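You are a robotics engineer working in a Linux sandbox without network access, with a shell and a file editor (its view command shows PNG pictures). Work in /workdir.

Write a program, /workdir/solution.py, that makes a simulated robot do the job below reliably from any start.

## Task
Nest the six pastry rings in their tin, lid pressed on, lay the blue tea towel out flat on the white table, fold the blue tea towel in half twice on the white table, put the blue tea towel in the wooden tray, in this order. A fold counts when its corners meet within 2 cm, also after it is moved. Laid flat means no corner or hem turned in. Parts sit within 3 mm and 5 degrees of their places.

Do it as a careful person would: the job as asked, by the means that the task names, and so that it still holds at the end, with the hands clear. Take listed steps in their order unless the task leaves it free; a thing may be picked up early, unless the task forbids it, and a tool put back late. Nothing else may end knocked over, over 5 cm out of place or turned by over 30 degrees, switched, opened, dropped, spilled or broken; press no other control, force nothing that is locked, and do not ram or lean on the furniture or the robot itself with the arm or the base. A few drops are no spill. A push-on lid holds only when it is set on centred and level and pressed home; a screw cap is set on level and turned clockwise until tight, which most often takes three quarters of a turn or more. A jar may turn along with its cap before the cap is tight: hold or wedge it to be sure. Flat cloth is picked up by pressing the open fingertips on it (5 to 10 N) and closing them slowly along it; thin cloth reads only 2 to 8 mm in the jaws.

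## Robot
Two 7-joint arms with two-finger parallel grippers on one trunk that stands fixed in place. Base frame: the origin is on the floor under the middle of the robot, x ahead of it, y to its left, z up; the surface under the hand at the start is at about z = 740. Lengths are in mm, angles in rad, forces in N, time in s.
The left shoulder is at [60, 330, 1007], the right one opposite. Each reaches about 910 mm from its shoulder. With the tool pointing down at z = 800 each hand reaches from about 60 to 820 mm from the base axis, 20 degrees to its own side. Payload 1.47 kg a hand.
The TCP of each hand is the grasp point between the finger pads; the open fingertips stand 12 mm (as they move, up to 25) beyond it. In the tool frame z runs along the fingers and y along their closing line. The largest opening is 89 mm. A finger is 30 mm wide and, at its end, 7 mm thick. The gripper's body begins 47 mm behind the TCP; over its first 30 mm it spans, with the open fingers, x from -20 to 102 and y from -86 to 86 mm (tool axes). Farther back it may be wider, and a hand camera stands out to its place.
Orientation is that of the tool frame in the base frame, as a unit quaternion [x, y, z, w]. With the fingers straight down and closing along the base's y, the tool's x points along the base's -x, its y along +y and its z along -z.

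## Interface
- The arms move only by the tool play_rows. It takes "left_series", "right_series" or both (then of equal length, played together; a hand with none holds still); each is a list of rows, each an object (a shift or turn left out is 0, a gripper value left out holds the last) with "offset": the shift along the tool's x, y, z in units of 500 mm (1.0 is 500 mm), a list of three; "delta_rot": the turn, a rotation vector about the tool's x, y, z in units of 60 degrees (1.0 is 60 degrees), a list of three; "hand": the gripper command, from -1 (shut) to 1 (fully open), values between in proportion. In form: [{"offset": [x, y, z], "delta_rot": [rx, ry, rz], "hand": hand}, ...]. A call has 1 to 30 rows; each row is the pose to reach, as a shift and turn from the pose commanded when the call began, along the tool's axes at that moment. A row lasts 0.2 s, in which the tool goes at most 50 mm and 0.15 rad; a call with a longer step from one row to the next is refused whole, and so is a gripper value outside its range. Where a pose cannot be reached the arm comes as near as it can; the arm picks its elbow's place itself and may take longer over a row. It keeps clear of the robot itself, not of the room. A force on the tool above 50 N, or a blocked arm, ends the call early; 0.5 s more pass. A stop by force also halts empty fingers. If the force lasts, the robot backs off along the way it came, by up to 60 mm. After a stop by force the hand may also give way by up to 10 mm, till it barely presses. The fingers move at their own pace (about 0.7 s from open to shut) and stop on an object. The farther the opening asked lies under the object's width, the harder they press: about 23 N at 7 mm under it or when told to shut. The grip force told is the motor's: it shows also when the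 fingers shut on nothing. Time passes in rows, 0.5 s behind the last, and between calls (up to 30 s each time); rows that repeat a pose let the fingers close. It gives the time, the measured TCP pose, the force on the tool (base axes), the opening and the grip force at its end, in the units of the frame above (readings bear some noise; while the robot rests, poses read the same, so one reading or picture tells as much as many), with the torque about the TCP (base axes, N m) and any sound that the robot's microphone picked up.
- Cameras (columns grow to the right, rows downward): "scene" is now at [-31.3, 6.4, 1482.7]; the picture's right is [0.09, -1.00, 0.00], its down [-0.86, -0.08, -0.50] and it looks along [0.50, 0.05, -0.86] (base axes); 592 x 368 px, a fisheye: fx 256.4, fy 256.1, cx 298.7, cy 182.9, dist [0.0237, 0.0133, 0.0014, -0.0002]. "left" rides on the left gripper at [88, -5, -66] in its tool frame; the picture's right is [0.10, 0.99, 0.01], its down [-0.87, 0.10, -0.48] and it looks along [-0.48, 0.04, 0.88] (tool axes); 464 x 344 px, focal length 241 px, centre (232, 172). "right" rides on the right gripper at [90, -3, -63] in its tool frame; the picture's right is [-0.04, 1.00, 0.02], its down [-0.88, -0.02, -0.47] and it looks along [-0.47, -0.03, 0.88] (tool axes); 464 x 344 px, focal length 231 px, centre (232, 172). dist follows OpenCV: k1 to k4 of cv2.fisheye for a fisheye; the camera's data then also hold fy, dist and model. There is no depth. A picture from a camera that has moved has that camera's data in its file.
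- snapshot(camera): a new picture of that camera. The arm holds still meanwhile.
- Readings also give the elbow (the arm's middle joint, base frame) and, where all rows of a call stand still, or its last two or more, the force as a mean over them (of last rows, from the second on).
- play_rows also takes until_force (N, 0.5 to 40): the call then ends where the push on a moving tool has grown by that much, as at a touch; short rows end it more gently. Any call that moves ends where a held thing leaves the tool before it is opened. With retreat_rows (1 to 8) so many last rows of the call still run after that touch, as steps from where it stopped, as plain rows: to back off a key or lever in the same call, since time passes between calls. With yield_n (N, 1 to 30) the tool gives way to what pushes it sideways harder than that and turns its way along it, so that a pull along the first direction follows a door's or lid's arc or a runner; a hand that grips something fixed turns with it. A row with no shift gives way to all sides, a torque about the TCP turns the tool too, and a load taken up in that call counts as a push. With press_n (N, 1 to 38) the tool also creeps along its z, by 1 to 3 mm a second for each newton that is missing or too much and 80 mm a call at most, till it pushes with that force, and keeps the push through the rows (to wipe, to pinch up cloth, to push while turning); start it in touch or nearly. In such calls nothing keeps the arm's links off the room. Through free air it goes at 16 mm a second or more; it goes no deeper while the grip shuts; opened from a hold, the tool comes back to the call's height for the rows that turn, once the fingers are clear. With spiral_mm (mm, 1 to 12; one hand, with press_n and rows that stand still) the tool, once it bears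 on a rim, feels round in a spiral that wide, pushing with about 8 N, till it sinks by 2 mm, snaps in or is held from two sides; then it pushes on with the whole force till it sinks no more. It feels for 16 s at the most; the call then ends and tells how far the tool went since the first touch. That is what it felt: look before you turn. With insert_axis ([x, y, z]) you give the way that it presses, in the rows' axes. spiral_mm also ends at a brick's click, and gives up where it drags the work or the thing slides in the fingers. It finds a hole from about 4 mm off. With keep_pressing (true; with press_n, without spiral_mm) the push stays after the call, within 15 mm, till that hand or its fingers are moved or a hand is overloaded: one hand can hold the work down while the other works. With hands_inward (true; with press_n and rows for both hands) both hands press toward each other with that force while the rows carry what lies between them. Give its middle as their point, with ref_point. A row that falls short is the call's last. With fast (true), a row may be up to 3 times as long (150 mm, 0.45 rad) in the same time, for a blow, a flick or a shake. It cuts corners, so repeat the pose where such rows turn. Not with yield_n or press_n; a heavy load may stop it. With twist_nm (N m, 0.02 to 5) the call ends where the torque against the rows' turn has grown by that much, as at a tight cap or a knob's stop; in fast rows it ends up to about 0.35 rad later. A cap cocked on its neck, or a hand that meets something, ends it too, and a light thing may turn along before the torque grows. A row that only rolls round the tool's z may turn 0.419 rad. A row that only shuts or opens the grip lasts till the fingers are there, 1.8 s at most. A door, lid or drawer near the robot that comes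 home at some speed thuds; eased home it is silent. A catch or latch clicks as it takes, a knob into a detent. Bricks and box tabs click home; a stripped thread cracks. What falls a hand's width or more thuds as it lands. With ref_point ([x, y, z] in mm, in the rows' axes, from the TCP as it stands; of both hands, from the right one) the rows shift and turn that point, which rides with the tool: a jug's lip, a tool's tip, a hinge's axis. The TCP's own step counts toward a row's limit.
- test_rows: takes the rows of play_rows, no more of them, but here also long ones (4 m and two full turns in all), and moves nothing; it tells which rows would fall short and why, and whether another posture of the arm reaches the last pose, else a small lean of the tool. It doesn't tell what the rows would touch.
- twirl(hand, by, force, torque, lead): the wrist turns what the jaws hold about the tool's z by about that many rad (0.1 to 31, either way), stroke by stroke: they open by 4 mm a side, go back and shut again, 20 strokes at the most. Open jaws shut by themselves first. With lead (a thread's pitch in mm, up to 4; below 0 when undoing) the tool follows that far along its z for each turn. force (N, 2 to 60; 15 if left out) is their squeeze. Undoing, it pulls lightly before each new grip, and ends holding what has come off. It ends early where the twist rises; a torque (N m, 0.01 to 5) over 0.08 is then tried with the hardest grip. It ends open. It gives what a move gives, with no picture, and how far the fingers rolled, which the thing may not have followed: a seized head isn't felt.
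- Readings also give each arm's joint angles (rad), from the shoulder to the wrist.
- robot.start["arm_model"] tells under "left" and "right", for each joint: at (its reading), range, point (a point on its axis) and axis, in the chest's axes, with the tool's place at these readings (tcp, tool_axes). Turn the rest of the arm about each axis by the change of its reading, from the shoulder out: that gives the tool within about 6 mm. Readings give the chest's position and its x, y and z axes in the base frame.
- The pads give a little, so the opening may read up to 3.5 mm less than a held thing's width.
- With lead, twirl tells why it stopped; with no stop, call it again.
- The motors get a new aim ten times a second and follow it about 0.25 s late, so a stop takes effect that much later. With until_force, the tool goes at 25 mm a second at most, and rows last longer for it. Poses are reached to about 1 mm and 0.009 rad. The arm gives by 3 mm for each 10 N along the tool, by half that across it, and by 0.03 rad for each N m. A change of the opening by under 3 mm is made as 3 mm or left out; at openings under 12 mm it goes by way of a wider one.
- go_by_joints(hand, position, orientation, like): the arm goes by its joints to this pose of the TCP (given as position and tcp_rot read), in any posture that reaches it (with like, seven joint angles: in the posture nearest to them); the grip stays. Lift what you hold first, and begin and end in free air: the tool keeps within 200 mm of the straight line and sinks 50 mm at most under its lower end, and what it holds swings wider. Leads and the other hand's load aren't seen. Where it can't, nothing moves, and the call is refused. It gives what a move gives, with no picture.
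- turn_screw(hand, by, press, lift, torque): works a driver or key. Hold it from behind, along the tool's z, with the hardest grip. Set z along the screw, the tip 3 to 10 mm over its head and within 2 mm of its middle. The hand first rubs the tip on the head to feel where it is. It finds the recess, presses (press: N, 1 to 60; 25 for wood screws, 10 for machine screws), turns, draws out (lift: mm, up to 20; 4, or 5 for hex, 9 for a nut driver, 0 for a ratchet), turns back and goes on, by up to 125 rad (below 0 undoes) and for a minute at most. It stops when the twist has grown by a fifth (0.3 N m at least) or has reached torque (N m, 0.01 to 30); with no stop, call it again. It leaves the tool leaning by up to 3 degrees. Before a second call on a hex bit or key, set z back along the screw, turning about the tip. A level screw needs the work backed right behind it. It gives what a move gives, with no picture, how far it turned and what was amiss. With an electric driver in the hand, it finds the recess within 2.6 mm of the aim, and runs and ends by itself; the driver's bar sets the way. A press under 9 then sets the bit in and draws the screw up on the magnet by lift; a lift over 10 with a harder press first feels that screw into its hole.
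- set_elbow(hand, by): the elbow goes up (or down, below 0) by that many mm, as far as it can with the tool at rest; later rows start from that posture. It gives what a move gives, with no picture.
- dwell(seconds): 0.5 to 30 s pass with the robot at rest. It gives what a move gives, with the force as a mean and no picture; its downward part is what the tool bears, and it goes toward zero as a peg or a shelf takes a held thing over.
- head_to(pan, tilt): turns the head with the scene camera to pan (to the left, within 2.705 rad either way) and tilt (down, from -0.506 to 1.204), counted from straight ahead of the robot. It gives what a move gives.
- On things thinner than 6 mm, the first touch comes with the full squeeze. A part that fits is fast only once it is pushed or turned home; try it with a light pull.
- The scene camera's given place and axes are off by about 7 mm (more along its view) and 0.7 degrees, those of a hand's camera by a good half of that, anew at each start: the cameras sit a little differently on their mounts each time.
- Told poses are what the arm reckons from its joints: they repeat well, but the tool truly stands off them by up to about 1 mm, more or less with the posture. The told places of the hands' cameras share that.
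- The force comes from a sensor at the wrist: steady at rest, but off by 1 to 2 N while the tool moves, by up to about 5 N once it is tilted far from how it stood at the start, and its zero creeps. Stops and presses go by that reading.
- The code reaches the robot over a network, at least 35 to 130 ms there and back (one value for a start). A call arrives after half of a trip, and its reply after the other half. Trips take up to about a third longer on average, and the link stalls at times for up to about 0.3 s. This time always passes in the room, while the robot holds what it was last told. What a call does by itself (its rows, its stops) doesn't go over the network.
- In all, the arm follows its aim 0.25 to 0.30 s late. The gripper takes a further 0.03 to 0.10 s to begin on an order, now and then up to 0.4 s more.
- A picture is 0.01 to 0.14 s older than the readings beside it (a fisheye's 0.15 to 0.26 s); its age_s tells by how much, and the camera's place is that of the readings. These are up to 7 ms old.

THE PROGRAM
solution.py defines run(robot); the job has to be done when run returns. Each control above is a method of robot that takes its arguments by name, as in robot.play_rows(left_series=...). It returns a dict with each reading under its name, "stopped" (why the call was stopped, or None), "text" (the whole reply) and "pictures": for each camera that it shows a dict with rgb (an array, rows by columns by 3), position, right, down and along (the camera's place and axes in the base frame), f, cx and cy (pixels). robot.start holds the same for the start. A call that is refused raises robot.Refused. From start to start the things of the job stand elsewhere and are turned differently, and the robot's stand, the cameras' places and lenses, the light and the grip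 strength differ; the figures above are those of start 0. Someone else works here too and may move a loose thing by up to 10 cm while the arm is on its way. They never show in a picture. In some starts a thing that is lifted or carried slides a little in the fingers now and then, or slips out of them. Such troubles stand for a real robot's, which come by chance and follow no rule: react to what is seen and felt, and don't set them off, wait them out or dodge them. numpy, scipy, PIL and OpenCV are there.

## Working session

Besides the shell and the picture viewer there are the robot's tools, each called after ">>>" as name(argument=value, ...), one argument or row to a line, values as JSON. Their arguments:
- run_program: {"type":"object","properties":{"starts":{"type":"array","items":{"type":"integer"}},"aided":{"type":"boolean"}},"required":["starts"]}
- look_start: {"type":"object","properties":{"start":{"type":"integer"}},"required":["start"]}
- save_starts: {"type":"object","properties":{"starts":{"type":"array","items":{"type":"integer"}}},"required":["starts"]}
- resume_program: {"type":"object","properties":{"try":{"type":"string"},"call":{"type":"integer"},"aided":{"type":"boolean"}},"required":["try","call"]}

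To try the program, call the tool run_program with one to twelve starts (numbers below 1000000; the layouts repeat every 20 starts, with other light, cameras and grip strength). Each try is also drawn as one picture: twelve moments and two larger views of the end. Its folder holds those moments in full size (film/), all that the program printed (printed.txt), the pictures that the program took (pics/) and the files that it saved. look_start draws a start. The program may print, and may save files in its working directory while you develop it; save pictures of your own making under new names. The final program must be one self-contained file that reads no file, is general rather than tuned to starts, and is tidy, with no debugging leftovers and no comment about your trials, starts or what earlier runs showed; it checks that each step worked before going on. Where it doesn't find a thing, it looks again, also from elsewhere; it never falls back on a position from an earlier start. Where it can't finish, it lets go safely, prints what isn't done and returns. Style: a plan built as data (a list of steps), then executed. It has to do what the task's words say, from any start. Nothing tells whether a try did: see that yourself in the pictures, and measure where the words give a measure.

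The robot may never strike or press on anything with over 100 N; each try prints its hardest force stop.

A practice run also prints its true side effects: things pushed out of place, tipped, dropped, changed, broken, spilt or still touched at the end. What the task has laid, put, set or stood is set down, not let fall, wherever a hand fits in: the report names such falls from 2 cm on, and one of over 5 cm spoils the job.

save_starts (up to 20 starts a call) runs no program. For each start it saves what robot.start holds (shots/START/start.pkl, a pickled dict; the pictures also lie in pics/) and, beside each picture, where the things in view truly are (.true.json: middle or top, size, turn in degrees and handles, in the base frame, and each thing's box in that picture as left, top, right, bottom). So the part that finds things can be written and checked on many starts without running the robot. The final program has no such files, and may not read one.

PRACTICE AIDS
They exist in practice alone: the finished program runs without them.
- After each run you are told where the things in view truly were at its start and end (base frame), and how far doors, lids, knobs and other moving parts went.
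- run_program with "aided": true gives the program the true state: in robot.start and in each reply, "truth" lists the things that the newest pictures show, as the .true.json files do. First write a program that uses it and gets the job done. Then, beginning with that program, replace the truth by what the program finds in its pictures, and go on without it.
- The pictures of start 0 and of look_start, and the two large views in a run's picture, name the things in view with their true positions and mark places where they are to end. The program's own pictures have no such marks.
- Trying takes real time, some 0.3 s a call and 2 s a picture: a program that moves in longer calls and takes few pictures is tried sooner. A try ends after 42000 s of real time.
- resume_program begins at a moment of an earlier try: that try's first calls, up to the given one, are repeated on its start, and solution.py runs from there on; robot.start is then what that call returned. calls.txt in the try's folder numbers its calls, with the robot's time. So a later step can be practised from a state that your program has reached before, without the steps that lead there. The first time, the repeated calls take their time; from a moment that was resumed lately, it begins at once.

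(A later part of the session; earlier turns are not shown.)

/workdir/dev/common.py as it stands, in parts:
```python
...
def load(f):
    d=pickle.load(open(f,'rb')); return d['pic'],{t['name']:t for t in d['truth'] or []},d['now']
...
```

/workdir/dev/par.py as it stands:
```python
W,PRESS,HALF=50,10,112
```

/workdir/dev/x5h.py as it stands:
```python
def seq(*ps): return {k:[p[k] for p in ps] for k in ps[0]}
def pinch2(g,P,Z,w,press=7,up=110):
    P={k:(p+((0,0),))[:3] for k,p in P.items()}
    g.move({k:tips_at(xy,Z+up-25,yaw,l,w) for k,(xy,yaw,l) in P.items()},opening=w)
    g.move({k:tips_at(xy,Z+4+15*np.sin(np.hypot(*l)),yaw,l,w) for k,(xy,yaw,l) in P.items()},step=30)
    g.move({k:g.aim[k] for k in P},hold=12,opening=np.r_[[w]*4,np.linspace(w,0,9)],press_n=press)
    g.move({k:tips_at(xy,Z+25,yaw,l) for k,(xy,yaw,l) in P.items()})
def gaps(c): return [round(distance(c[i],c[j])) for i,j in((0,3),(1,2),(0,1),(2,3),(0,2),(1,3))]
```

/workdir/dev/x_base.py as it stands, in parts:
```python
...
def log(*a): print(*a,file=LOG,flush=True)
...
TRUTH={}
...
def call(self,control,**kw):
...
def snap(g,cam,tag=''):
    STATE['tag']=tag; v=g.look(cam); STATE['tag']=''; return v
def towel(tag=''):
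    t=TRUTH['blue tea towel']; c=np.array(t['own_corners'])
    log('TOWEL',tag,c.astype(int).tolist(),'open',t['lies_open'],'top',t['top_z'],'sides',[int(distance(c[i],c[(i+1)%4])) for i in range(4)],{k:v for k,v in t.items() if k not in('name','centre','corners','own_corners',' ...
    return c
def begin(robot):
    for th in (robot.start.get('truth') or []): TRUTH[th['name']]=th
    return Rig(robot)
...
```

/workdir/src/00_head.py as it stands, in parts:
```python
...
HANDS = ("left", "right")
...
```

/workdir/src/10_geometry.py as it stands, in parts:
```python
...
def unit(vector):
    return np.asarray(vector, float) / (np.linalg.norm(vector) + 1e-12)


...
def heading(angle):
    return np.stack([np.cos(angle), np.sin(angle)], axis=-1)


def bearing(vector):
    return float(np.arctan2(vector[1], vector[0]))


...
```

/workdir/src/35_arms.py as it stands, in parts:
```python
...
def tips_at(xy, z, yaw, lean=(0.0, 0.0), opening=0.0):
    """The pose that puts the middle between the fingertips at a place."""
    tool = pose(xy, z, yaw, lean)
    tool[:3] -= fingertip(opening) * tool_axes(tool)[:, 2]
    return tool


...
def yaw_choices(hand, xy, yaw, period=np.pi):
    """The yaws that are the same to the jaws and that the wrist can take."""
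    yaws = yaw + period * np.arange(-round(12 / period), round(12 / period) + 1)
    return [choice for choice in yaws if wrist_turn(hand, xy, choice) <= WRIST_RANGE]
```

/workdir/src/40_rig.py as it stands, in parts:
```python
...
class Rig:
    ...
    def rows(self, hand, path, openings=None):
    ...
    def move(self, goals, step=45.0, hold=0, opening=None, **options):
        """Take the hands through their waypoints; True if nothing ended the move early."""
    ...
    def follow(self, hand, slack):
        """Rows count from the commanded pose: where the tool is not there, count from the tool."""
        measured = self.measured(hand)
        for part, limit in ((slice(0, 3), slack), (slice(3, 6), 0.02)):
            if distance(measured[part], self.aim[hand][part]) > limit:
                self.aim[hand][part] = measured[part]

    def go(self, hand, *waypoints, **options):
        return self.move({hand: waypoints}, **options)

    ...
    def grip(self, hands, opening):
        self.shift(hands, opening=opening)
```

```bash
cd /workdir && cat src/25_mount.py src/30_circles.py src/35_arms.py src/40_rig.py
```

```text
# ---------------------------------------------------------------- how the hand cameras sit

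# A finger's outline as its camera sees it: two ends of each edge and the way out of the finger,
# in tool axes, counted from the middle of the pad's tip.
FINGER_OUTLINE = (
    ((15.6, 3.0, -0.5), (15.6, 6.0, -0.5), (1, 0, 1)),
    ((10.0, 0.0, 0.1), (-10.0, 0.0, 0.1), (0, -1, 1)),
    ((-14.15, 0.0, -5.0), (-14.15, 0.0, -30.0), (-1, -1, 0)),
    ((15.9, 7.0, -3.0), (15.9, 7.0, -11.0), (1, 1, 0)),
    ((8.1, 13.75, -20.0), (8.1, 13.75, -35.0), (1, 1, 0)),
)
MOUNT_SPREAD = np.array([2.5, 2.5, 7.0, 0.005, 0.005, 0.005])


def finger_outline(opening):
    """Points on both fingers' outlines, and for each a point along the edge and one outside."""
    triples = []
    for side in (1, -1):
        for start, end, outward in FINGER_OUTLINE:
            along = unit(np.subtract(end, start))
            for point in np.linspace(start, end, 8) + [0, opening / 2, fingertip(opening)]:
                triples.append(np.array([point, point + along, point + outward]) * [1, side, 1])
    return np.array(triples)


def outline_in_picture(view, outline):
    pixels, along, outside = np.moveaxis(view.project(outline), 1, 0)
    normals = (along - pixels)[:, ::-1] * [1, -1]
    normals /= np.linalg.norm(normals, axis=1, keepdims=True)
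    return pixels, normals * np.sign(((outside - pixels) * normals).sum(axis=1, keepdims=True))


def fit_mount(view, tcp, axes, opening):
    """The mount error that lays the fingers' known outline on the picture, and the share that fits."""
    outline = tcp + finger_outline(opening) @ axes.T
    grey = view.rgb.mean(axis=-1)

    def read(image, pixels):
        return ndimage.map_coordinates(image, [pixels[..., 1], pixels[..., 0]], order=1, cval=np.nan)

    def contrast(error):
        view.correct(error)
        pixels, normals = outline_in_picture(view, outline)
        return np.nansum(np.tanh(2 * (read(light, pixels + 2.5 * normals) - read(light, pixels - 2.5 * normals))))

    light = ndimage.gaussian_filter(brightness(view.rgb), 1.5)
    shifts = np.mgrid[-10:11:1.5, -10:11:1.5, -21:22:3.5].reshape(3, -1).T
    error = max((np.r_[shift, 0, 0, 0] for shift in shifts), key=contrast)
    for reach in (4.0, 3.0, 3.0):
        view.correct(error)
        pixels, normals = outline_in_picture(view, outline)
        steps = np.linspace(-reach, reach, 41)
        rise = np.gradient(read(grey, pixels[:, None] + normals[:, None] * steps[:, None]), axis=1)
        seen = np.isfinite(rise).all(axis=1)
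        weight = np.maximum(np.nan_to_num(rise), 0) ** 2 + 1e-9
        edges = pixels + normals * ((weight @ steps) / weight.sum(axis=1))[:, None]

        def misfit(values):
            view.correct(values)
            gaps = ((view.project(outline[:, 0]) - edges) * normals).sum(axis=1)
            return np.r_[gaps[seen], 0.5 * values / MOUNT_SPREAD]

        fit = optimize.least_squares(misfit, error, x_scale=MOUNT_SPREAD, loss="soft_l1", f_scale=0.7)
        error = fit.x
    return error, float(np.mean(np.abs(fit.fun[:-6]) < 0.8))


# ---------------------------------------------------------------- round things in pictures


@dataclass
class Rim:
    """The top edge of a ring or of the tin, as one picture shows it."""
    centre: np.ndarray
    radius: float
    score: float


def tube_scores(view, grid, foot, top, radii):
    """Like circle_scores, for an upright tube: its rim and its foot both count."""
    radii = np.asarray(radii)
    rims = circle_scores(view, grid, top, radii - WALL / 2)
    feet = circle_scores(view, grid, foot, radii - 0.75 * WALL)
    return rims + 0.6 * ndimage.maximum_filter(feet, (1, 3, 3))


def radial_edges(view, centre, z, radius):
    """Edge strength across a circle: one row for each direction, one column for each offset."""
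    directions = heading(np.linspace(0, 2 * np.pi, 144, endpoint=False))
    offsets = np.linspace(-5, 5, 101)
    points = centre + directions[:, None] * (radius + offsets)[None, :, None]
    colours, seen = view.sample(at(points, z))
    slope = ndimage.gaussian_filter(np.log(np.maximum(colours, 0) + 25), (1.5, 2.5, 0),
                                    order=(0, 1, 0), mode=("wrap", "nearest", "nearest"))
    strength = np.linalg.norm(slope, axis=-1)
    strength /= strength.max(axis=1, keepdims=True) + 3 * np.median(strength) + 1e-9
    return directions, offsets, strength ** 0.7 * seen.all(axis=1, keepdims=True)


def sharpen_rim(view, centre, z, radius, free_radius=False, wall=WALL):
    """Centre and outer radius of a rim, to a fraction of a pixel."""
    directions, offsets, strength = radial_edges(view, centre, z, radius)
    rows = np.arange(len(directions))

    def cost(change):
        outer = directions @ change[:2] + (change[2] if free_radius else 0.0)
        columns = [np.interp(edge, offsets, np.arange(len(offsets))) for edge in (outer, outer - wall)]
        return -sum(ndimage.map_coordinates(strength, [rows, c], order=1).mean() for c in columns)

    simplex = np.vstack([np.zeros(3), 0.6 * np.eye(3)])
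    change = optimize.minimize(cost, np.zeros(3), method="Nelder-Mead",
                               options={"initial_simplex": simplex, "xatol": 0.02}).x
    return centre + change[:2], radius + (change[2] if free_radius else 0.0)


def find_tube(view, near, search, foot, top, radii, free_radius=False):
    """The clearest upright tube with one of these radii within `search` of a place."""
    grid = Grid.around(near, search + max(radii) + 6, 0.5)
    scores = tube_scores(view, grid, foot, top, radii)
    scores[:, np.linalg.norm(grid.xy - near, axis=-1) > search] = 0
    size, *index = np.unravel_index(scores.argmax(), scores.shape)
    centre, radius = sharpen_rim(view, grid.place(index), top, radii[size], free_radius)
    return Rim(centre, radius, float(scores.max()))


# ---------------------------------------------------------------- what the arms can do

# A hand as balls in tool axes (x, y, z, radius): fingers, body, camera and wrist.
HAND_BALLS = np.array([(0, 0, 10, 24), (0, 0, -20, 34), (0, 42, -70, 36), (0, -42, -70, 36),
                       (0, 0, -115, 52), (0, 0, -170, 50), (0, 0, -240, 62),
                       (95, 0, -76, 32), (62, 0, -115, 22)], float)


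def clearance(tool, other):
    """The gap between two hands."""
    first, second = (hand[:3] + HAND_BALLS[:, :3] @ tool_axes(hand).T for hand in (tool, other))
    apart = np.linalg.norm(first[:, None] - second, axis=-1)
    return float((apart - HAND_BALLS[:, 3] - HAND_BALLS[:, 3:]).min())


def arm_slack(hand, tool):
    """How much farther the arm could stretch."""
    fingers = tool_axes(tool)[:, 2]
    wrist = tool[:3] - WRIST_LENGTH * fingers - at(SHOULDER[hand], SHOULDER_Z)
    crank = unit(np.cross(fingers, [-wrist[1], wrist[0], 0]))
    return ARM_LENGTH - float(np.linalg.norm(wrist - WRIST_CRANK * crank))


def tips_at(xy, z, yaw, lean=(0.0, 0.0), opening=0.0):
    """The pose that puts the middle between the fingertips at a place."""
    tool = pose(xy, z, yaw, lean)
    tool[:3] -= fingertip(opening) * tool_axes(tool)[:, 2]
    return tool


def reaching(hand, xy, z, yaw, lean=(0.0, 0.0)):
    """Like tips_at, with the fingers leaning outward as far as it takes to get there."""
    outward = unit(np.subtract(xy[:2], SHOULDER[hand]))
    tools = [tips_at(xy, z, yaw, lean + extra * outward) for extra in np.arange(0, 1.3, 0.025)]
    return max(tools, key=lambda tool: min(arm_slack(hand, tool), 0.0))


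def wrist_turn(hand, xy, yaw):
    """How far a yaw turns the wrist from the middle of its range."""
    return abs(SIDE[hand] * (yaw - bearing(np.subtract(xy[:2], SHOULDER[hand]))) - np.pi)


def yaw_choices(hand, xy, yaw, period=np.pi):
    """The yaws that are the same to the jaws and that the wrist can take."""
    yaws = yaw + period * np.arange(-round(12 / period), round(12 / period) + 1)
    return [choice for choice in yaws if wrist_turn(hand, xy, choice) <= WRIST_RANGE]


# ---------------------------------------------------------------- the robot


class Rig:
    """The robot, moved by tool poses in the base frame."""

    def __init__(self, robot):
        self.robot = robot
        self.now = robot.start
        self.mount = {hand: None for hand in HANDS}
        self.aim = {}
        for hand in HANDS:
            outward = bearing(self.position(hand)[:2] - SHOULDER[hand])
            wrist = self.now[f"{hand}_joint angles"][-1] + np.pi
            self.aim[hand] = self.measured(hand, outward + SIDE[hand] * wrist)

    def position(self, hand):
        return np.array(self.now[f"{hand}_position"], float)

    def axes(self, hand):
        return Rotation.from_quat(self.now[f"{hand}_tcp_rot"]).as_matrix()

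    def opening(self, hand):
        return float(self.now[f"{hand}_gripper_width"])

    def force(self, hand):
        return np.array(self.now[f"{hand}_contact_force"], float)

    def measured(self, hand, near_yaw=None):
        near_yaw = self.aim[hand][3] if near_yaw is None else near_yaw
        axes = self.axes(hand)
        lean = unit(axes[:2, 2]) * np.arccos(np.clip(-axes[2, 2], -1, 1))
        yaw = bearing(turn([-lean[1], lean[0], 0]) @ -axes[:, 0])
        position = self.position(hand)
        return pose(position, position[2], near_yaw + wrap(yaw - near_yaw), lean)

    def call(self, control, **arguments):
        reply = getattr(self.robot, control)(**arguments)
        if "left_position" in reply:
            self.now = reply
        return reply

    def look(self, camera):
        picture = self.call("snapshot", camera=camera)["pictures"][camera]
        view = View(picture, self.mount.get(camera))
        if self.mount.get(camera) is not None:
            view.hide_gripper(self.position(camera), self.axes(camera), self.opening(camera), 1.5)
        return view

    def rows(self, hand, path, openings=None):
        origin, axes = self.aim[hand][:3], tool_axes(self.aim[hand])
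        rows = [{"offset": ((tool[:3] - origin) @ axes / 500).tolist(),
                 "delta_rot": (turn_vector(axes.T @ tool_axes(tool)) * 3 / np.pi).tolist()}
                for tool in path]
        for row, opening in zip(rows, [] if openings is None else openings):
            row["hand"] = float(np.clip(2 * opening / OPEN - 1, -1, 1))
        return rows

    def paths(self, goals, step, hold=0):
        """Rows' poses through each hand's waypoints, at most `step` apart and in time with each other."""
        corners = np.array([np.vstack([self.aim[hand], goals[hand]]) for hand in goals])
        legs = []
        for start, end in zip(np.moveaxis(corners, 1, 0), np.moveaxis(corners, 1, 0)[1:]):
            way = np.linalg.norm((end - start).reshape(-1, 2, 3), axis=-1) / [step, 0.13]
            legs.extend(np.linspace(start, end, max(int(np.ceil(way.max() - 1e-6)), 1) + 1)[1:])
        return dict(zip(goals, np.moveaxis(np.array(legs + legs[-1:] * hold), 1, 0)))

    def move(self, goals, step=45.0, hold=0, opening=None, **options):
        """Take the hands through their waypoints; True if nothing ended the move early."""
        paths = self.paths(goals, step, hold)
        count = len(next(iter(paths.values())))
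        openings = None if opening is None else np.broadcast_to(opening, count)
        for part in np.array_split(np.arange(count), -(-count // 30)):
            series = {f"{hand}_series": self.rows(hand, path[part], None if opening is None else openings[part])
                      for hand, path in paths.items()}
            reply = self.call("play_rows", **series, **options)
            for hand, path in paths.items():
                reached = np.linalg.norm(path[part, :3] - self.position(hand), axis=1).argmin()
                self.aim[hand] = path[part[reached if reply["stopped"] else -1]].copy()
                self.follow(hand, 0.0 if reply["stopped"] else 2.5)
            if reply["stopped"]:
                return False
        return True

    def follow(self, hand, slack):
        """Rows count from the commanded pose: where the tool is not there, count from the tool."""
        measured = self.measured(hand)
        for part, limit in ((slice(0, 3), slack), (slice(3, 6), 0.02)):
            if distance(measured[part], self.aim[hand][part]) > limit:
                self.aim[hand][part] = measured[part]

    def go(self, hand, *waypoints, **options):
        return self.move({hand: waypoints}, **options)

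    def shift(self, hands, xy=(0.0, 0.0), z=0.0, **options):
        return self.move({hand: shifted(self.aim[hand], xy, z) for hand in hands}, **options)

    def grip(self, hands, opening):
        self.shift(hands, opening=opening)
```

```bash
cd /workdir && cat dev/mk.sh dev/x_base.py dev/x5h.py dev/x8.py dev/x10.py; cat dev/common.py dev/pm.py dev/top.py
```

```text
#!/bin/bash
# usage: mk.sh experiment.py  -> solution.py = src + helpers + experiment
cd /workdir; cat src/*.py dev/x_base.py "$@" > solution.py; python3 -m py_compile solution.py
# ---- experiment helpers (never in the final program)
import time, pickle
LOG=open('log.txt','w')
def log(*a): print(*a,file=LOG,flush=True)
def r1(a): return np.round(np.asarray(a,float),1).tolist()
TRUTH={}
_call=Rig.call
STATE=dict(n=0,calls=0,tag='')
def call(self,control,**kw):
    t=time.time(); r=_call(self,control,**kw); STATE['calls']+=1
    for th in (r.get('truth') or []): TRUTH[th['name']]=th
    if control=='snapshot':
        STATE['n']+=1
        pickle.dump(dict(pic=r['pictures'][kw['camera']],truth=r.get('truth'),mount=self.mount.get(kw['camera']),now={k:v for k,v in self.now.items() if k not in('pictures','truth')}),open('snap_%03d_%s_%s.pkl'%(STATE['n'],kw['camera'],STATE['tag']),'wb'))
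        log('  #%d snap %d %s'%(STATE['calls'],STATE['n'],kw['camera']))
    elif 'left_position' in r:
        hs=[h for h in HANDS if h+'_series' in kw or kw.get('hand')==h]
        log('  #%d'%STATE['calls'],control[:4],len(kw.get(hs[0]+'_series',[])) if hs else '',{k:v for k,v in kw.items() if 'series' not in k and k not in('like','orientation')} or '','t=%.0f real %.1f'%(r['time'],time.time()-t),(r['stopped'] or '')[-110:-40],'REACH '+r['text'][max(0,r['text'].find('out of reach')-40):][:230] if 'out of reach' in r['text'] else '','HEARD '+r['text'].split('heard')[1][:20] if 'heard' in r['text'] else '',*[(h[0],r1(r[h+'_position']),r[h+'_contact_force'],r[h+'_gripper_width']) for h in hs])
    return r
Rig.call=call
def snap(g,cam,tag=''):
    STATE['tag']=tag; v=g.look(cam); STATE['tag']=''; return v
def towel(tag=''):
    t=TRUTH['blue tea towel']; c=np.array(t['own_corners'])
    log('TOWEL',tag,c.astype(int).tolist(),'open',t['lies_open'],'top',t['top_z'],'sides',[int(distance(c[i],c[(i+1)%4])) for i in range(4)],{k:v for k,v in t.items() if k not in('name','centre','corners','own_corners','lies_open','top_z','box')})
    return c
def begin(robot):
    for th in (robot.start.get('truth') or []): TRUTH[th['name']]=th
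    return Rig(robot)
_paths=Rig.paths
def paths(self,goals,step,hold=0):
    P=_paths(self,goals,step,hold); n=len(next(iter(P.values())))
    Q={h:P.get(h,[self.aim[h]]*n) for h in HANDS}
    c=min(clearance(a,b) for a,b in zip(Q['left'],Q['right'])); sl=min(arm_slack(h,t) for h in P for t in P[h])
    if c<25 or sl<-6: log('  ! clearance %.0f slack %.0f'%(c,sl))
    return P
Rig.paths=paths
def seq(*ps): return {k:[p[k] for p in ps] for k in ps[0]}
def pinch2(g,P,Z,w,press=7,up=110):
    P={k:(p+((0,0),))[:3] for k,p in P.items()}
    g.move({k:tips_at(xy,Z+up-25,yaw,l,w) for k,(xy,yaw,l) in P.items()},opening=w)
    g.move({k:tips_at(xy,Z+4+15*np.sin(np.hypot(*l)),yaw,l,w) for k,(xy,yaw,l) in P.items()},step=30)
    g.move({k:g.aim[k] for k in P},hold=12,opening=np.r_[[w]*4,np.linspace(w,0,9)],press_n=press)
    g.move({k:tips_at(xy,Z+25,yaw,l) for k,(xy,yaw,l) in P.items()})
def gaps(c): return [round(distance(c[i],c[j])) for i,j in((0,3),(1,2),(0,1),(2,3),(0,2),(1,3))]
def run(robot):
    g=begin(robot); Z=740
    g.shift(HANDS,z=80); snap(g,'scene'); c=towel('flat')[:,:2]
    u=unit(c[3]+c[2]-c[0]-c[1]); a=bearing(u); v=heading(a+np.pi/2); m=c.mean(axis=0)
    pinch2(g,{k:(m+v*SIDE[k]*149,a+SIDE[k]*1.57) for k in HANDS},Z,50)
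    snap(g,'left','pinched')
    def both(m,a,d,h,half=148,lean=0.0,yaw=(1.57,-1.57)): return {k:reaching(k,m+heading(a)*d+heading(a+np.pi/2)*half*SIDE[k],Z+h,a+yaw[k=='right'],heading(a)*lean) for k in HANDS}
    g.move(both(m,a,0,245),step=30,hold=2); snap(g,'scene','hang'); log(gaps(towel('hang')))
    m=np.array([570,0.]); b=np.radians(-60)
    g.move(seq(*[both(m,t,150*f,245) for f in(0.25,0.5,0.75,1) for t in [a+(b-a)*f]]),step=25); a=b;  snap(g,'scene','turned'); log(gaps(towel('turned')))
    g.move(seq(both(m,a,150,215),both(m,a,125,185),both(m,a,20,80,lean=0.3),both(m,a,-70,25,lean=0.6),both(m,a,-110,18,lean=0.6)),step=25); snap(g,'left','laid'); log(gaps(towel('laid')))
    g.grip(HANDS,24); g.move(seq(both(m,a,-135,50,lean=0.6),both(m,a,0,180,148))); snap(g,'left','fold1'); snap(g,'right','fold1'); c=towel('fold1'); log(gaps(c)); c=c[:,:2]
    v=unit(c[0]+c[3]-c[1]-c[2]); a=bearing(v)-np.pi/2; u=heading(a); m=c.mean(axis=0)-u*115; a+=np.pi/2
    Y=(1.57,1.57-2*np.pi)
    g.move(both(m,0,0,180,170)); g.move(both(m,a,0,120,170,yaw=Y))
    pinch2(g,{k:(t[:2],t[3]) for k,t in both(m,a,0,0,100,yaw=Y).items()},Z,56)
    snap(g,'left','pinched'); snap(g,'right','pinched')
    g.move(both(m,a,0,170,99,yaw=Y),step=25,hold=2); snap(g,'scene','hang2'); log(gaps(towel('hang2')))
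    g.move(seq(*[both(m,a,d,h,99,l,Y) for d,h,l in((120,160,0),(120,140,0),(100,115,0),(20,50,0.3),(-30,25,0.6),(-70,20,0.6))]),step=20); snap(g,'scene','laid2'); log(gaps(towel('laid2')))
    g.grip(HANDS,28); g.move(seq(both(m,a,-100,55,99,0.6,Y),both(m,a,0,160,110,0,Y))); snap(g,'left','fold2'); snap(g,'right','fold2'); c=towel('fold2'); log(gaps(c)); log(TRUTH['blue tea towel'])
def run(robot):
    g=begin(robot); Z=740
    def both(m,a,d,h,half=148,lean=0.0,yaw=(1.57,-1.57)): return {k:reaching(k,m+heading(a)*d+heading(a+np.pi/2)*half*SIDE[k],Z+h,a+yaw[k=='right'],heading(a)*lean) for k in HANDS}
    c=towel('fold1')[:,:2]
    v=unit(c[0]+c[3]-c[1]-c[2]); a=bearing(v)-np.pi/2; u=heading(a); m=c.mean(axis=0)-u*115+v*2; a+=np.pi/2
    Y=(1.57,1.57-2*np.pi)
    g.move(both(m,0,0,180,170)); g.move(both(m,a,0,120,170,yaw=Y))
    P={k:(t[:2],t[3]) for k,t in both(m,a,0,0,HALF,yaw=Y).items()}
    pinch2(g,P,Z,W,press=PRESS)
    g.move(both(m,a,0,45,HALF-1,yaw=Y)); snap(g,'right','top'); towel('top')
    g.move(both(m,a,0,160,HALF-2,yaw=Y),step=25,hold=2); log(gaps(towel('hang2')))
    g.move(seq(*[both(m,a,d,h,HALF-2,l,Y) for d,h,l in((120,160,0),(120,140,0),(100,115,0),(20,50,0.3),(-30,25,0.6),(-70,20,0.6))]),step=20); log(gaps(towel('laid2')))
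    g.grip(HANDS,28); g.move(seq(both(m,a,-100,55,99,0.6,Y),both(m,a,0,160,110,0,Y))); snap(g,'right','fold2'); c=towel('fold2'); log(gaps(c))
import sys,glob,pickle,json,time
for _f in sorted(glob.glob('/workdir/src/*.py')): exec(compile(open(_f).read(),_f,'exec'))
def shot(i):
    s=pickle.load(open(f'/workdir/shots/{i}/start.pkl','rb')); th={}
    for c in ('scene','left','right'):
        for t in json.load(open(f'/workdir/shots/{i}/pics/000_{c}.true.json'))['things']: th[t['name']]=t
    return s,th
def load(f):
    d=pickle.load(open(f,'rb')); return d['pic'],{t['name']:t for t in d['truth'] or []},d['now']
def show(ims,cols,out='/workdir/view/a.png',sc=1,labels=None,flip=True):
    o=[]
    for k,im in enumerate(ims):
        im=np.clip(im,0,255).astype(np.uint8)
        if im.ndim==2: im=np.dstack([im]*3)
        if flip: im=im[::-1,::-1]
        im=cv2.resize(np.ascontiguousarray(im[:,:,::-1]),None,fx=sc,fy=sc,interpolation=cv2.INTER_AREA if sc<1 else cv2.INTER_CUBIC)
        if labels is not None: cv2.putText(im,str(labels[k]),(4,14),0,0.45,(0,255,255),1)
        o.append(im)
    H=max(i.shape[0] for i in o);W=max(i.shape[1] for i in o)
    o=[cv2.copyMakeBorder(i,0,H-i.shape[0],0,W-i.shape[1],0) for i in o]
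    while len(o)%cols: o.append(np.zeros_like(o[0]))
    cv2.imwrite(out,np.vstack([np.hstack(o[j:j+cols]) for j in range(0,len(o),cols)]))
import sys, cv2, numpy as np, pickle
# usage: pm.py out scale cols pkl-files...
out,sc,cols=sys.argv[1],float(sys.argv[2]),int(sys.argv[3])
ims=[]
for f in sys.argv[4:]:
    im=pickle.load(open(f,'rb'))['pic']['rgb'][:,:,::-1]; im=cv2.resize(im,None,fx=sc,fy=sc,interpolation=cv2.INTER_CUBIC if sc>1 else cv2.INTER_AREA)
    cv2.putText(im,f.split('/')[-1][5:-4],(4,14),0,0.45,(0,255,255),1); ims.append(im)
H=max(i.shape[0] for i in ims);W=max(i.shape[1] for i in ims)
ims=[cv2.copyMakeBorder(i,0,H-i.shape[0],0,W-i.shape[1],0) for i in ims]
while len(ims)%cols: ims.append(np.zeros_like(ims[0]))
cv2.imwrite(out,np.vstack([np.hstack(ims[j:j+cols]) for j in range(0,len(ims),cols)]))
exec(open('/workdir/dev/common.py').read())
# usage: top.py Z cx cy half cell cols pkls
Z,cx,cy,half,cell,cols=map(float,sys.argv[1:7]); ims=[]
for f in sys.argv[7:]:
    d=pickle.load(open(f,'rb')); v=View(d['pic'],d.get('mount')); G=Grid.around((cx,cy),half,cell)
    im,seen=v.sample(at(G.xy,Z)); im=np.clip(im*1.4*seen[...,None],0,255).astype(np.uint8).copy()
    for t in d['truth'] or []:
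        if 'towel' in t['name']:
            for c in t['own_corners']:
                i=G.index(v.on_plane(v.project(np.array(c)),Z)); cv2.circle(im,(int(i[1]),int(i[0])),2,(255,0,0),-1)
    ims.append(im)
show(ims,int(cols),labels=[f.split('snap_')[1] for f in sys.argv[7:]])
```

View /workdir/start0/pics/000_scene.png

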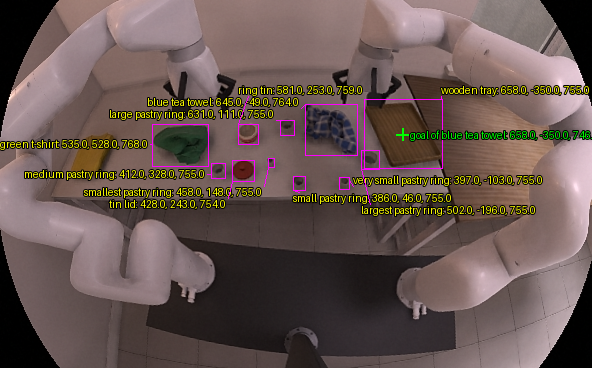

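```bash
cd /workdir && python3 -c "
import json
d=json.load(open('shots/0/pics/000_scene.true.json'))
for k,v in d.items():
    if k!='things': print(k,v)
for t in d['things']: print(t)
"; cat runs/015_start0/log.txt | cut -c1-420 | tail -32; cat dev/x3.py dev/x9.py
```

```text
time_s 0.0
{'name': 'smallest pastry ring', 'centre': [458.0, 148.0, 755.0], 'size': [21.0, 21.0, 30.0], 'yaw': -138.0, 'tilt': 0, 'foot_top_z': [740.0, 770.0], 'box': [268, 158, 274, 167]}
{'name': 'very small pastry ring', 'centre': [397.0, -103.0, 755.0], 'size': [29.0, 29.0, 30.0], 'yaw': -126.0, 'tilt': 0, 'foot_top_z': [740.0, 770.0], 'box': [339, 177, 349, 189]}
{'name': 'small pastry ring', 'centre': [386.0, 46.0, 755.0], 'size': [36.0, 36.0, 30.0], 'yaw': -3.0, 'tilt': 0, 'foot_top_z': [740.0, 770.0], 'box': [293, 176, 305, 190]}
{'name': 'medium pastry ring', 'centre': [412.0, 328.0, 755.0], 'size': [44.0, 44.0, 30.0], 'yaw': 118.0, 'tilt': 0, 'foot_top_z': [740.0, 770.0], 'box': [211, 163, 225, 178]}
{'name': 'large pastry ring', 'centre': [631.0, 111.0, 755.0], 'size': [51.0, 51.0, 30.0], 'yaw': 9.0, 'tilt': 0, 'foot_top_z': [740.0, 770.0], 'box': [280, 120, 294, 135]}
{'name': 'largest pastry ring', 'centre': [502.0, -196.0, 755.0], 'size': [59.0, 59.0, 30.0], 'yaw': -89.0, 'tilt': 0, 'foot_top_z': [740.0, 770.0], 'box': [361, 150, 379, 169]}
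{'name': 'tin lid', 'centre': [428.0, 243.0, 754.0], 'size': [76.0, 76.0, 28.0], 'yaw': -159.0, 'tilt': 0, 'foot_top_z': [740.0, 768.0], 'box': [232, 160, 254, 181]}
{'name': 'blue tea towel', 'centre': [645.0, -49.0, 764.0], 'corners': [[529.0, -144.0, 756.0], [677.0, -131.0, 744.0], [737.0, 48.0, 757.0], [599.0, 39.0, 764.0]], 'top_z': 822.0, 'own_corners': [[736.0, 48.0, 741.0], [753.0, -44.0, 741.0], [528.0, -127.0, 741.0], [679.0, -43.0, 780.0]], 'lies_open': 0.19, 'box': [305, 104, 357, 155]}
{'name': 'white table', 'top': [662.0, 359.0, 740.0], 'size': [1650.0, 675.0], 'yaw': -84.0}
{'name': 'linen tray', 'top': [658.0, -350.0, 746.0], 'size': [214.0, 284.0], 'yaw': -75.0}
{'name': 'ring tin', 'centre': [581.0, 253.0, 759.0], 'size': [70.0, 70.0, 38.0], 'yaw': -68.0, 'tilt': 0, 'foot_top_z': [740.0, 778.0], 'box': [238, 124, 258, 144]}
{'name': 'wooden tray', 'centre': [658.0, -350.0, 755.0], 'size': [230.0, 300.0, 30.0], 'yaw': -75.0, 'tilt': 0, 'foot_top_z': [740.0, 770.0], 'box': [364, 99, 442, 168]}
{'name': 'green t-shirt', 'centre': [535.0, 528.0, 768.0], 'corners': [[444.0, 433.0, 744.0], [603.0, 429.0, 757.0], [598.0, 630.0, 755.0], [496.0, 619.0, 783.0]], 'top_z': 820.0, 'own_corners': [[592.0, 475.0, 742.0], [501.0, 503.0, 741.0], [592.0, 593.0, 741.0], [580.0, 549.0, 777.0]], 'lies_open': 0.22, 'neck': [569.0, 556.0, 769.0], 'box': [152, 124, 208, 166]}
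  #8 snap 1 right
TOWEL top [[738, -35, 741], [518, -156, 742], [512, -160, 743], [723, -40, 754]] open 0.41 top 804.0 sides [251, 7, 242, 20] {}
  #9 play 1  t=426 real 4.8    ('r', [621.5, -76.8, 809.8], [0.2, 0.3, -0.4], 60.5)
  #10 snap 2 right
  #11 play 2  t=427 real 3.7    ('r', [656.1, -136.3, 829.8], [0.3, 0.4, -0.4], 60.5)
  #12 snap 3 right
  #13 snap 4 scene
TOWEL open [[735, -35, 741], [522, -152, 742], [515, -156, 743], [720, -39, 754]] open 0.41 top 801.0 sides [243, 8, 236, 20] {}
  #14 play 2  t=429 real 4.9    ('r', [621.3, -76.6, 813.9], [0.3, 0.2, -0.4], 70.6)
  ! clearance 21 slack 97
  #15 play 2  t=430 real 4.8    ('r', [621.1, -76.8, 764.0], [0.7, 0.5, 1.8], 70.6)
  ! clearance 21 slack 97
  #16 play 13 {'press_n': 7} t=439 real 46.3    ('r', [624.0, -75.0, 772.7], [1.0, 1.4, 9.4], 12.2)
  ! clearance 23 slack 97
  #17 play 1  t=440 real 4.7    ('r', [616.1, -78.0, 781.8], [0.5, 0.3, -0.2], 11.2)
  #18 snap 5 left
  #19 snap 6 right
  ! clearance 22 slack 70
  #20 play 9  t=443 real 9.9    ('l', [519.4, 96.7, 935.1], [0.2, -0.3, -0.2], 4.0) ('r', [619.2, -74.9, 934.8], [0.3, 0.2, -0.6], 11.2)
  #21 snap 7 scene
TOWEL hang2 [[645, -106, 816], [624, -101, 802], [625, -108, 802], [656, -88, 841]] open 0.08 top 944.0 sides [25, 7, 53, 32] {}
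[33, 7, 26, 54, 24, 52]
  #22 play 23  t=448 real 24.3    ('l', [446.6, 53.5, 780.6], [0.1, -0.5, -0.2], 4.0) ('r', [547.3, -116.7, 780.4], [-0.5, 0.9, 0.9], 11.2)
TOWEL laid2 [[662, -96, 741], [666, -78, 742], [665, -84, 741], [635, -105, 757]] open 0.24 top 788.0 sides [18, 6, 39, 32] {}
[33, 6, 18, 40, 12, 44]
  #23 play 1  t=449 real 3.6    ('l', [446.7, 53.5, 780.7], [0.1, -0.4, 0.1], 28.1) ('r', [547.3, -116.6, 780.3], [-0.6, 0.9, 1.1], 28.4)
  #24 play 7  t=452 real 4.3    ('l', [513.2, 106.0, 924.9], [0.3, -0.2, -0.1], 28.1) ('r', [624.4, -84.4, 924.8], [0.4, 0.2, -0.2], 28.4)
  #25 snap 8 left
  #26 snap 9 right
TOWEL fold2 [[663, -96, 741], [667, -77, 742], [665, -84, 741], [636, -105, 757]] open 0.26 top 782.0 sides [19, 7, 39, 32] {}
[33, 7, 19, 39, 12, 44]
{'name': 'blue tea towel', 'centre': [556.0, -8.0, 746.0], 'corners': [[435.0, 73.0, 755.0], [536.0, -137.0, 757.0], [663.0, -96.0, 741.0], [578.0, 137.0, 741.0]], 'top_z': 782.0, 'own_corners': [[663.0, -96.0, 741.0], [667.0, -77.0, 742.0], [665.0, -84.0, 741.0], [636.0, -105.0, 757.0]], 'lies_open': 0.26}
def pinch(g,h,xy,yaw,Z,w=40,lean=(0,0),press=7,n=3):
    g.go(h,pose(xy,Z+100,yaw,lean),opening=w)
    g.go(h,pose(xy,Z+fingertip(w)+4,yaw,lean),step=25)
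    g.move({h:g.aim[h]},hold=n,opening=np.linspace(w,0,n+1),press_n=press)
    log('pinched',g.opening(h),g.position(h)[2]-Z)
def tip(xy,z,yaw,lean=(0,0)):
    p=pose(xy,z,yaw,lean); p[:3]-=25*tool_axes(p)[:,2]; return p
def run(robot):
    g=begin(robot); Z=740
    log(g.aim)
    g.grip(['left'],50); g.go('left',pose((350,380),Z+400,0.8))
    g.go('right',pose((480,60),Z+560,-1.57,(0.7,0.7)),hold=3); snap(g,'scene','hang1'); towel('hang1')
    g.go('right',pose((480,70),Z+470,-1.57,(0.3,0.3)),pose((520,-200),Z+270,-1.57),step=30); snap(g,'scene','trail'); c=towel('trail')
    b=unit(g.position('right')[:2]-c[3,:2]); yaw=bearing(b)+np.pi/2
    g.go('left',pose(c[3,:2],Z+150,yaw),hold=1); snap(g,'left','tip')
    pinch(g,'left',c[3,:2]+b*15,yaw,Z,w=40); snap(g,'left','pinched')
    g.shift(['left'],z=80); snap(g,'left','lifted'); towel('lifted')
    g.move({'left':pose((420,220),Z+330,0.0),'right':pose((420,-240),Z+330,-1.57)},step=30)
    g.move({'left':shifted(g.aim['left'],(0,80)),'right':shifted(g.aim['right'],(0,-80))},step=5,until_force=2.0)
    snap(g,'scene','diag'); towel('diag')
    g.shift(HANDS,(-10,0),-70); g.shift(HANDS,(200,0),-140,step=25); snap(g,'scene','tips'); towel('tips')
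    g.go('left',pose((630,150),Z+40,0.0),step=25); g.grip(['left'],40); g.shift(['left'],z=150)
    snap(g,'scene','released'); c=towel('released')
    e=unit(c[1,:2]-c[0,:2]); b=heading(bearing(e)+np.pi/4); yaw=bearing(b)+np.pi/2
    g.go('right',pose(g.aim['right'][:2],Z+120,-1.57,(0,0.35)))
    g.go('left',pose(c[0,:2],Z+150,yaw),hold=1); snap(g,'left','corner')
    pinch(g,'left',c[0,:2]+b*15,yaw,Z,w=40); snap(g,'left','pinched')
    g.shift(['left'],z=80); towel('lifted')
    g.move({'left':pose((450,105),Z+400,1.3),'right':pose((450,-155),Z+400,-1.8)},step=30,hold=2)
    g.move({'left':shifted(g.aim['left'],(0,80)),'right':shifted(g.aim['right'],(0,-80))},step=5,until_force=2.0)
    snap(g,'scene','taut'); towel('taut')
def run(robot):
    g=begin(robot); Z=740
    def both(m,a,d,h,half=148,lean=0.0,yaw=(1.57,-1.57)): return {k:reaching(k,m+heading(a)*d+heading(a+np.pi/2)*half*SIDE[k],Z+h,a+yaw[k=='right'],heading(a)*lean) for k in HANDS}
    c=towel('fold1')[:,:2]
    v=unit(c[0]+c[3]-c[1]-c[2]); a=bearing(v)-np.pi/2; u=heading(a); m=c.mean(axis=0)-u*115+v*2; a+=np.pi/2
    Y=(1.57,1.57-2*np.pi)
    g.move(both(m,0,0,180,170)); g.move(both(m,a,0,120,170,yaw=Y))
    P={k:(t[:2],t[3]) for k,t in both(m,a,0,0,100,yaw=Y).items()}
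    pinch2(g,P,Z,56)
    g.move(both(m,a,0,45,100,yaw=Y)); snap(g,'right','top'); towel('top')
    g.grip(['right'],60); snap(g,'right','open'); g.shift(['right'],u*70,20); snap(g,'right','open'); snap(g,'scene','open'); towel('open')
    pinch2(g,{'right':P['right']},Z,70,up=80)
    snap(g,'left','pinched'); snap(g,'right','pinched')
    g.move(both(m,a,0,170,99,yaw=Y),step=25,hold=2); snap(g,'scene','hang2'); log(gaps(towel('hang2')))
    g.move(seq(*[both(m,a,d,h,99,l,Y) for d,h,l in((120,160,0),(120,140,0),(100,115,0),(20,50,0.3),(-30,25,0.6),(-70,20,0.6))]),step=20); log(gaps(towel('laid2')))
    g.grip(HANDS,28); g.move(seq(both(m,a,-100,55,99,0.6,Y),both(m,a,0,160,110,0,Y))); snap(g,'left','fold2'); snap(g,'right','fold2'); c=towel('fold2'); log(gaps(c)); log(TRUTH['blue tea towel'])
```

```bash
cd /workdir && cat > dev/x11.py <<'EOF'
def edge_pinch(g,h,edge,inward,yaw,Z,w=44,out=6,press=7,up=85):
    """outer finger starts `out` beyond the edge; inner finger stays still"""
    inner=edge+inward*(w-out)
    def P(o,z): return tips_at(inner-inward*o/2,z,yaw,(0,0),w)
    g.go(h,P(w,Z+up),opening=w); g.go(h,P(w,Z+4),step=30)
    ops=np.r_[[w]*4,np.linspace(w,0,9)[1:],0,0]
    path=[P(o,Z+4) for o in ops]
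    g.call('play_rows',**{h+'_series':g.rows(h,path,ops)},press_n=press); g.aim[h]=path[-1]; g.follow(h,2.5)
    g.go(h,tips_at(inner,Z+25,yaw))
    return inner
def run(robot):
    g=begin(robot); Z=740
    c=towel('fold1')[:,:2]; log(g.aim)
    v=unit(c[0]+c[3]-c[1]-c[2]); a=bearing(v)-np.pi/2; u=heading(a); e=c.mean(axis=0); m=e-u*117; a+=np.pi/2
    log('a',a,'u',u,'e',e)
    YL=a+1.57; YR=min(yaw_choices('right',e,a+np.pi,2*np.pi),key=lambda y:abs(y+3)); log(YL,YR,yaw_choices('right',e,a))
    g.move({'left':tips_at(m-u*170,Z+180,g.aim['left'][3]),'right':tips_at(m+u*170,Z+180,g.aim['right'][3])})
    g.move({'left':tips_at(m-u*200,Z+120,YL),'right':tips_at(m+u*150,Z+120,YR)})
    R=edge_pinch(g,'right',e+v*OFF,-u,YR,Z,w=W); snap(g,'right','pinched'); snap(g,'left','pinched')
    L=m-u*101
    pinch2(g,{'left':(L,YL)},Z,50)
    def both(d,h,lean=0.0,lr=None): return {'left':tips_at(L+v*d+u*2,Z+h,YL,v*lean),'right':tips_at(R-v*OFF+v*d-u*2,Z+h,YR,v*(lean if lr is None else lr))}
    g.move(both(0,160),step=25,hold=2); snap(g,'scene','hang2'); snap(g,'left','hang2'); log(gaps(towel('hang2')))
    g.move(seq(*[both(*q) for q in((120,160,0),(120,140,0),(100,115,0),(20,50,0.3),(-30,28,0.6),(-70,24,0.6))]),step=20); snap(g,'left','laid2'); log(gaps(towel('laid2')))
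    g.grip(HANDS,30); g.move(seq(both(-100,60,0.6),both(0,160))); snap(g,'right','fold2'); snap(g,'left','fold2'); c=towel('fold2'); log(gaps(c)); log(TRUTH['blue tea towel'])
EOF
echo "W=46; OFF=0" > dev/par.py; dev/mk.sh dev/x5h.py dev/par.py dev/x11.py; grep -n "" runs/014_start0/calls.txt | sed -n '304,309p' | cut -c1-200; head -8 runs/017_start0/log.txt | cut -c1-300
```

```text
304:304 400.4 s play_rows
305:305 402.5 s play_rows
306:306 402.6 s snapshot
307:307 402.8 s snapshot
308:308 406.0 s play_rows
309:309 411.7 s play_rows
TOWEL fold1 [[774, -4, 741], [488, -171, 742], [481, -175, 743], [759, -9, 754]] open 0.52 top 754.0 sides [331, 8, 323, 20] {}
  ! clearance 18 slack 22
  #1 play 9  t=406 real 1.9    ('l', [569.1, 179.2, 945.3], [0.2, -0.4, -0.1], 23.8) ('r', [568.9, -159.5, 944.3], [0.3, 0.2, -0.2], 23.8)
  #2 play 21  t=411 real 3.1    ('l', [482.5, 156.0, 885.6], [0.2, -0.2, -0.1], 23.8) ('r', [655.7, -135.9, 885.4], [0.3, 0.1, -0.3], 23.8)
  #3 play 2  t=413 real 1.1    ('l', [512.2, 107.3, 848.8], [0.2, -0.3, -0.2], 49.7) ('r', [625.7, -85.2, 847.7], [0.3, 0.1, -0.4], 49.7)
  #4 play 3  t=414 real 2.0    ('l', [511.7, 107.0, 767.8], [0.4, -0.1, 0.0], 49.7) ('r', [626.0, -85.4, 766.5], [0.4, 0.2, 0.0], 49.7)
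  #5 play 13 {'press_n': 10} t=424 real 47.4    ('l', [514.6, 105.3, 766.8], [0.3, -0.6, 10.3], 6.5) ('r', [628.5, -85.0, 767.9], [-1.1, -0.1, 9.6], 6.5)
  #6 play 1  t=425 real 5.9    ('l', [509.0, 107.8, 782.8], [0.1, -0.4, -0.1], 3.6) ('r', [623.6, -86.3, 781.7], [0.3, 0.3, -0.3], 2.5)
```

>>> resume_program(
  try="014_start0",
  call=307,
  aided=true,
)

```text
start 0: the program ran to its end; ended at 432 s after 21 calls; force stops 0; side effects: none; picture: runs/018_start0/film.png
truly, at the start (base frame, mm): smallest pastry ring middle [458.0, 148.0, 755.0], turned -138.0 degrees; very small pastry ring middle [397.0, -103.0, 755.0], turned -126.0 degrees; small pastry ring middle [386.0, 46.0, 755.0], turned -3.0 degrees; medium pastry ring middle [412.0, 328.0, 755.0], turned 118.0 degrees; large pastry ring middle [631.0, 111.0, 755.0], turned 9.0 degrees; largest pastry ring middle [502.0, -196.0, 755.0], turned -89.0 degrees; tin lid middle [428.0, 243.0, 754.0], turned -159.0 degrees; blue tea towel middle [645.0, -49.0, 764.0], its own corners [[736.0, 48.0, 741.0], [753.0, -44.0, 741.0], [528.0, -127.0, 741.0], [679.0, -43.0, 780.0]], 19% lying open; white table top [662.0, 359.0, 740.0], turned -84.0 degrees; linen tray top [658.0, -350.0, 746.0], turned -75.0 degrees; ring tin middle [581.0, 253.0, 759.0], turned -68.0 degrees; wooden tray middle [658.0, -350.0, 755.0], turned -75.0 degrees; green t-shirt middle [535.0, 528.0, 768.0], its own corners (two of the hem, then the upper outer ends) [[592.0, 475.0, 742.0], [501.0, 503.0, 741.0], [592.0, 593.0, 741.0], [580.0, 549.0, 777.0]], the middle of its top edge [569.0, 556.0, 769.0], 22% lying open
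truly, at the end (base frame, mm): largest pastry ring middle [400.0, -429.0, 755.0], turned -90.0 degrees; tin lid middle [574.0, 265.0, 784.0], turned -157.0 degrees; blue tea towel middle [687.0, 57.0, 752.0], its own corners [[721.0, -56.0, 744.0], [675.0, -71.0, 745.0], [633.0, -76.0, 741.0], [763.0, -14.0, 741.0]], 30% lying open; white table top [662.0, 359.0, 740.0], turned -84.0 degrees; linen tray top [658.0, -350.0, 746.0], turned -75.0 degrees; ring tin middle [574.0, 265.0, 759.0], turned -67.0 degrees; wooden tray middle [658.0, -350.0, 755.0], turned -75.0 degrees
```

```bash
cd /workdir && cut -c1-330 runs/018_start0/log.txt; python3 dev/pm.py view/a.png 0.8 3 runs/018_start0/snap_*.pkl
```

```text
TOWEL fold1 [[774, -4, 741], [488, -171, 742], [481, -175, 743], [759, -9, 754]] open 0.52 top 754.0 sides [331, 8, 323, 20] {}
{'left': array([ 6.97000000e+02,  7.53000000e+01,  9.40400000e+02,  5.23909922e-01,
        2.43529539e-02, -5.89229518e-03]), 'right': array([ 4.41500000e+02, -7.37000000e+01,  9.43800000e+02, -2.61768273e+00,
       -1.41366402e-03, -2.44941785e-03])}
a 0.5333497044705351 u [ 0.50842065 -0.86110885] e [625.5  -89.75]
2.103349704470535 -2.608242949119258 [np.float64(-2.608242949119258)]
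  ! clearance 16 slack 42
  #1 play 6  t=405 real 1.2    ('l', [479.8, 157.9, 944.7], [0.3, -0.2, -0.1], 23.8) ('r', [652.4, -135.1, 944.8], [0.3, 0.1, -0.3], 23.8)
  #2 play 13  t=408 real 2.1    ('l', [464.0, 183.6, 884.4], [0.2, -0.2, -0.2], 23.8) ('r', [642.1, -117.3, 884.2], [0.3, -0.2, -0.4], 23.8)
  #3 play 2  t=409 real 1.0    ('r', [617.2, -74.4, 847.8], [0.5, -0.2, -0.4], 45.7)
  #4 play 3  t=410 real 1.5    ('r', [617.5, -74.3, 768.3], [0.5, 0.1, -0.2], 45.7)
  #5 play 14 {'press_n': 7} t=414 real 14.5    ('r', [608.8, -55.9, 767.2], [1.1, -1.8, 6.4], 7.9)
  #6 play 1  t=415 real 4.4    ('r', [601.9, -54.3, 783.6], [0.4, 0.1, -0.3], 7.2)
  #7 snap 1 right
  #8 snap 2 left
  ! clearance 0 slack 193
  #9 play 3  t=416 real 6.6    ('l', [515.4, 97.0, 847.9], [0.7, -0.6, -0.1], 49.7)
  ! clearance -28 slack 197
  #10 play 3  t=417 real 6.2    ('l', [514.6, 97.0, 767.9], [0.2, -0.2, 0.2], 49.7)
  ! clearance -28 slack 202
  #11 play 13 {'press_n': 7} t=421 real 18.5    ('l', [517.1, 96.0, 769.9], [1.0, -0.1, 9.0], 2.5)
  ! clearance -28 slack 201
  #12 play 1  t=422 real 4.4    ('l', [511.7, 99.6, 783.1], [0.1, -0.4, -0.1], 2.5)
  ! clearance -31 slack 77
  #13 play 8  t=424 real 9.1    ('l', [515.7, 96.0, 924.4], [0.3, -0.3, -0.4], 2.5) ('r', [603.7, -53.6, 925.0], [0.3, 0.2, -0.7], 7.2)
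  #14 snap 3 scene
  #15 snap 4 left
TOWEL hang2 [[621, -101, 792], [579, -107, 792], [582, -113, 791], [649, -80, 809]] open 0.15 top 918.0 sides [42, 6, 76, 38] {}
[39, 7, 42, 77, 41, 77]
  ! clearance -31 slack -38
  #16 play 22  t=426 real 8.1  REACH bow: [314.9, -197.0, 1082.0]
right hand out of reach, approached as far as the arm can: row 5 (row 5: the arm is stretched; short by 5.0 mm and 0.0 rad)
left joints allow a turn about the tool's z of: [2.967, -3.84]
right joints a  ('l', [602.3, 147.3, 924.0], [0.2, -0.3, -0.5], 2.5) ('r', [684.6, -5.5, 923.7], [0.3, 0.4, -0.7], 7.2)
  #17 snap 5 left
TOWEL laid2 [[713, -54, 790], [667, -54, 791], [670, -60, 790], [738, -31, 809]] open 0.14 top 917.0 sides [46, 6, 76, 38] {}
[39, 7, 46, 76, 43, 77]
  ! clearance -31 slack -13
  #18 play 1  t=428 real 4.4    ('l', [602.3, 147.2, 924.0], [0.3, -0.4, -0.3], 29.5) ('r', [684.6, -5.5, 923.7], [0.2, 0.3, -0.4], 29.9)
  ! clearance -31 slack 50
  #19 play 11  t=431 real 2.6    ('l', [514.1, 94.2, 924.9], [0.1, -0.7, -0.2], 29.5) ('r', [604.9, -53.8, 925.1], [0.4, -0.1, -0.3], 29.9)
  #20 snap 6 right
  #21 snap 7 left
TOWEL fold2 [[721, -56, 744], [675, -71, 745], [633, -76, 741], [763, -14, 741]] open 0.3 top 787.0 sides [48, 42, 144, 59] {}
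[59, 42, 48, 144, 90, 105]
{'name': 'blue tea towel', 'centre': [687.0, 57.0, 752.0], 'corners': [[529.0, 111.0, 741.0], [633.0, -76.0, 741.0], [814.0, -9.0, 741.0], [706.0, 193.0, 741.0]], 'top_z': 787.0, 'own_corners': [[721.0, -56.0, 744.0], [675.0, -71.0, 745.0], [633.0, -76.0, 741.0], [763.0, -14.0, 741.0]], 'lies_open': 0.3}
```

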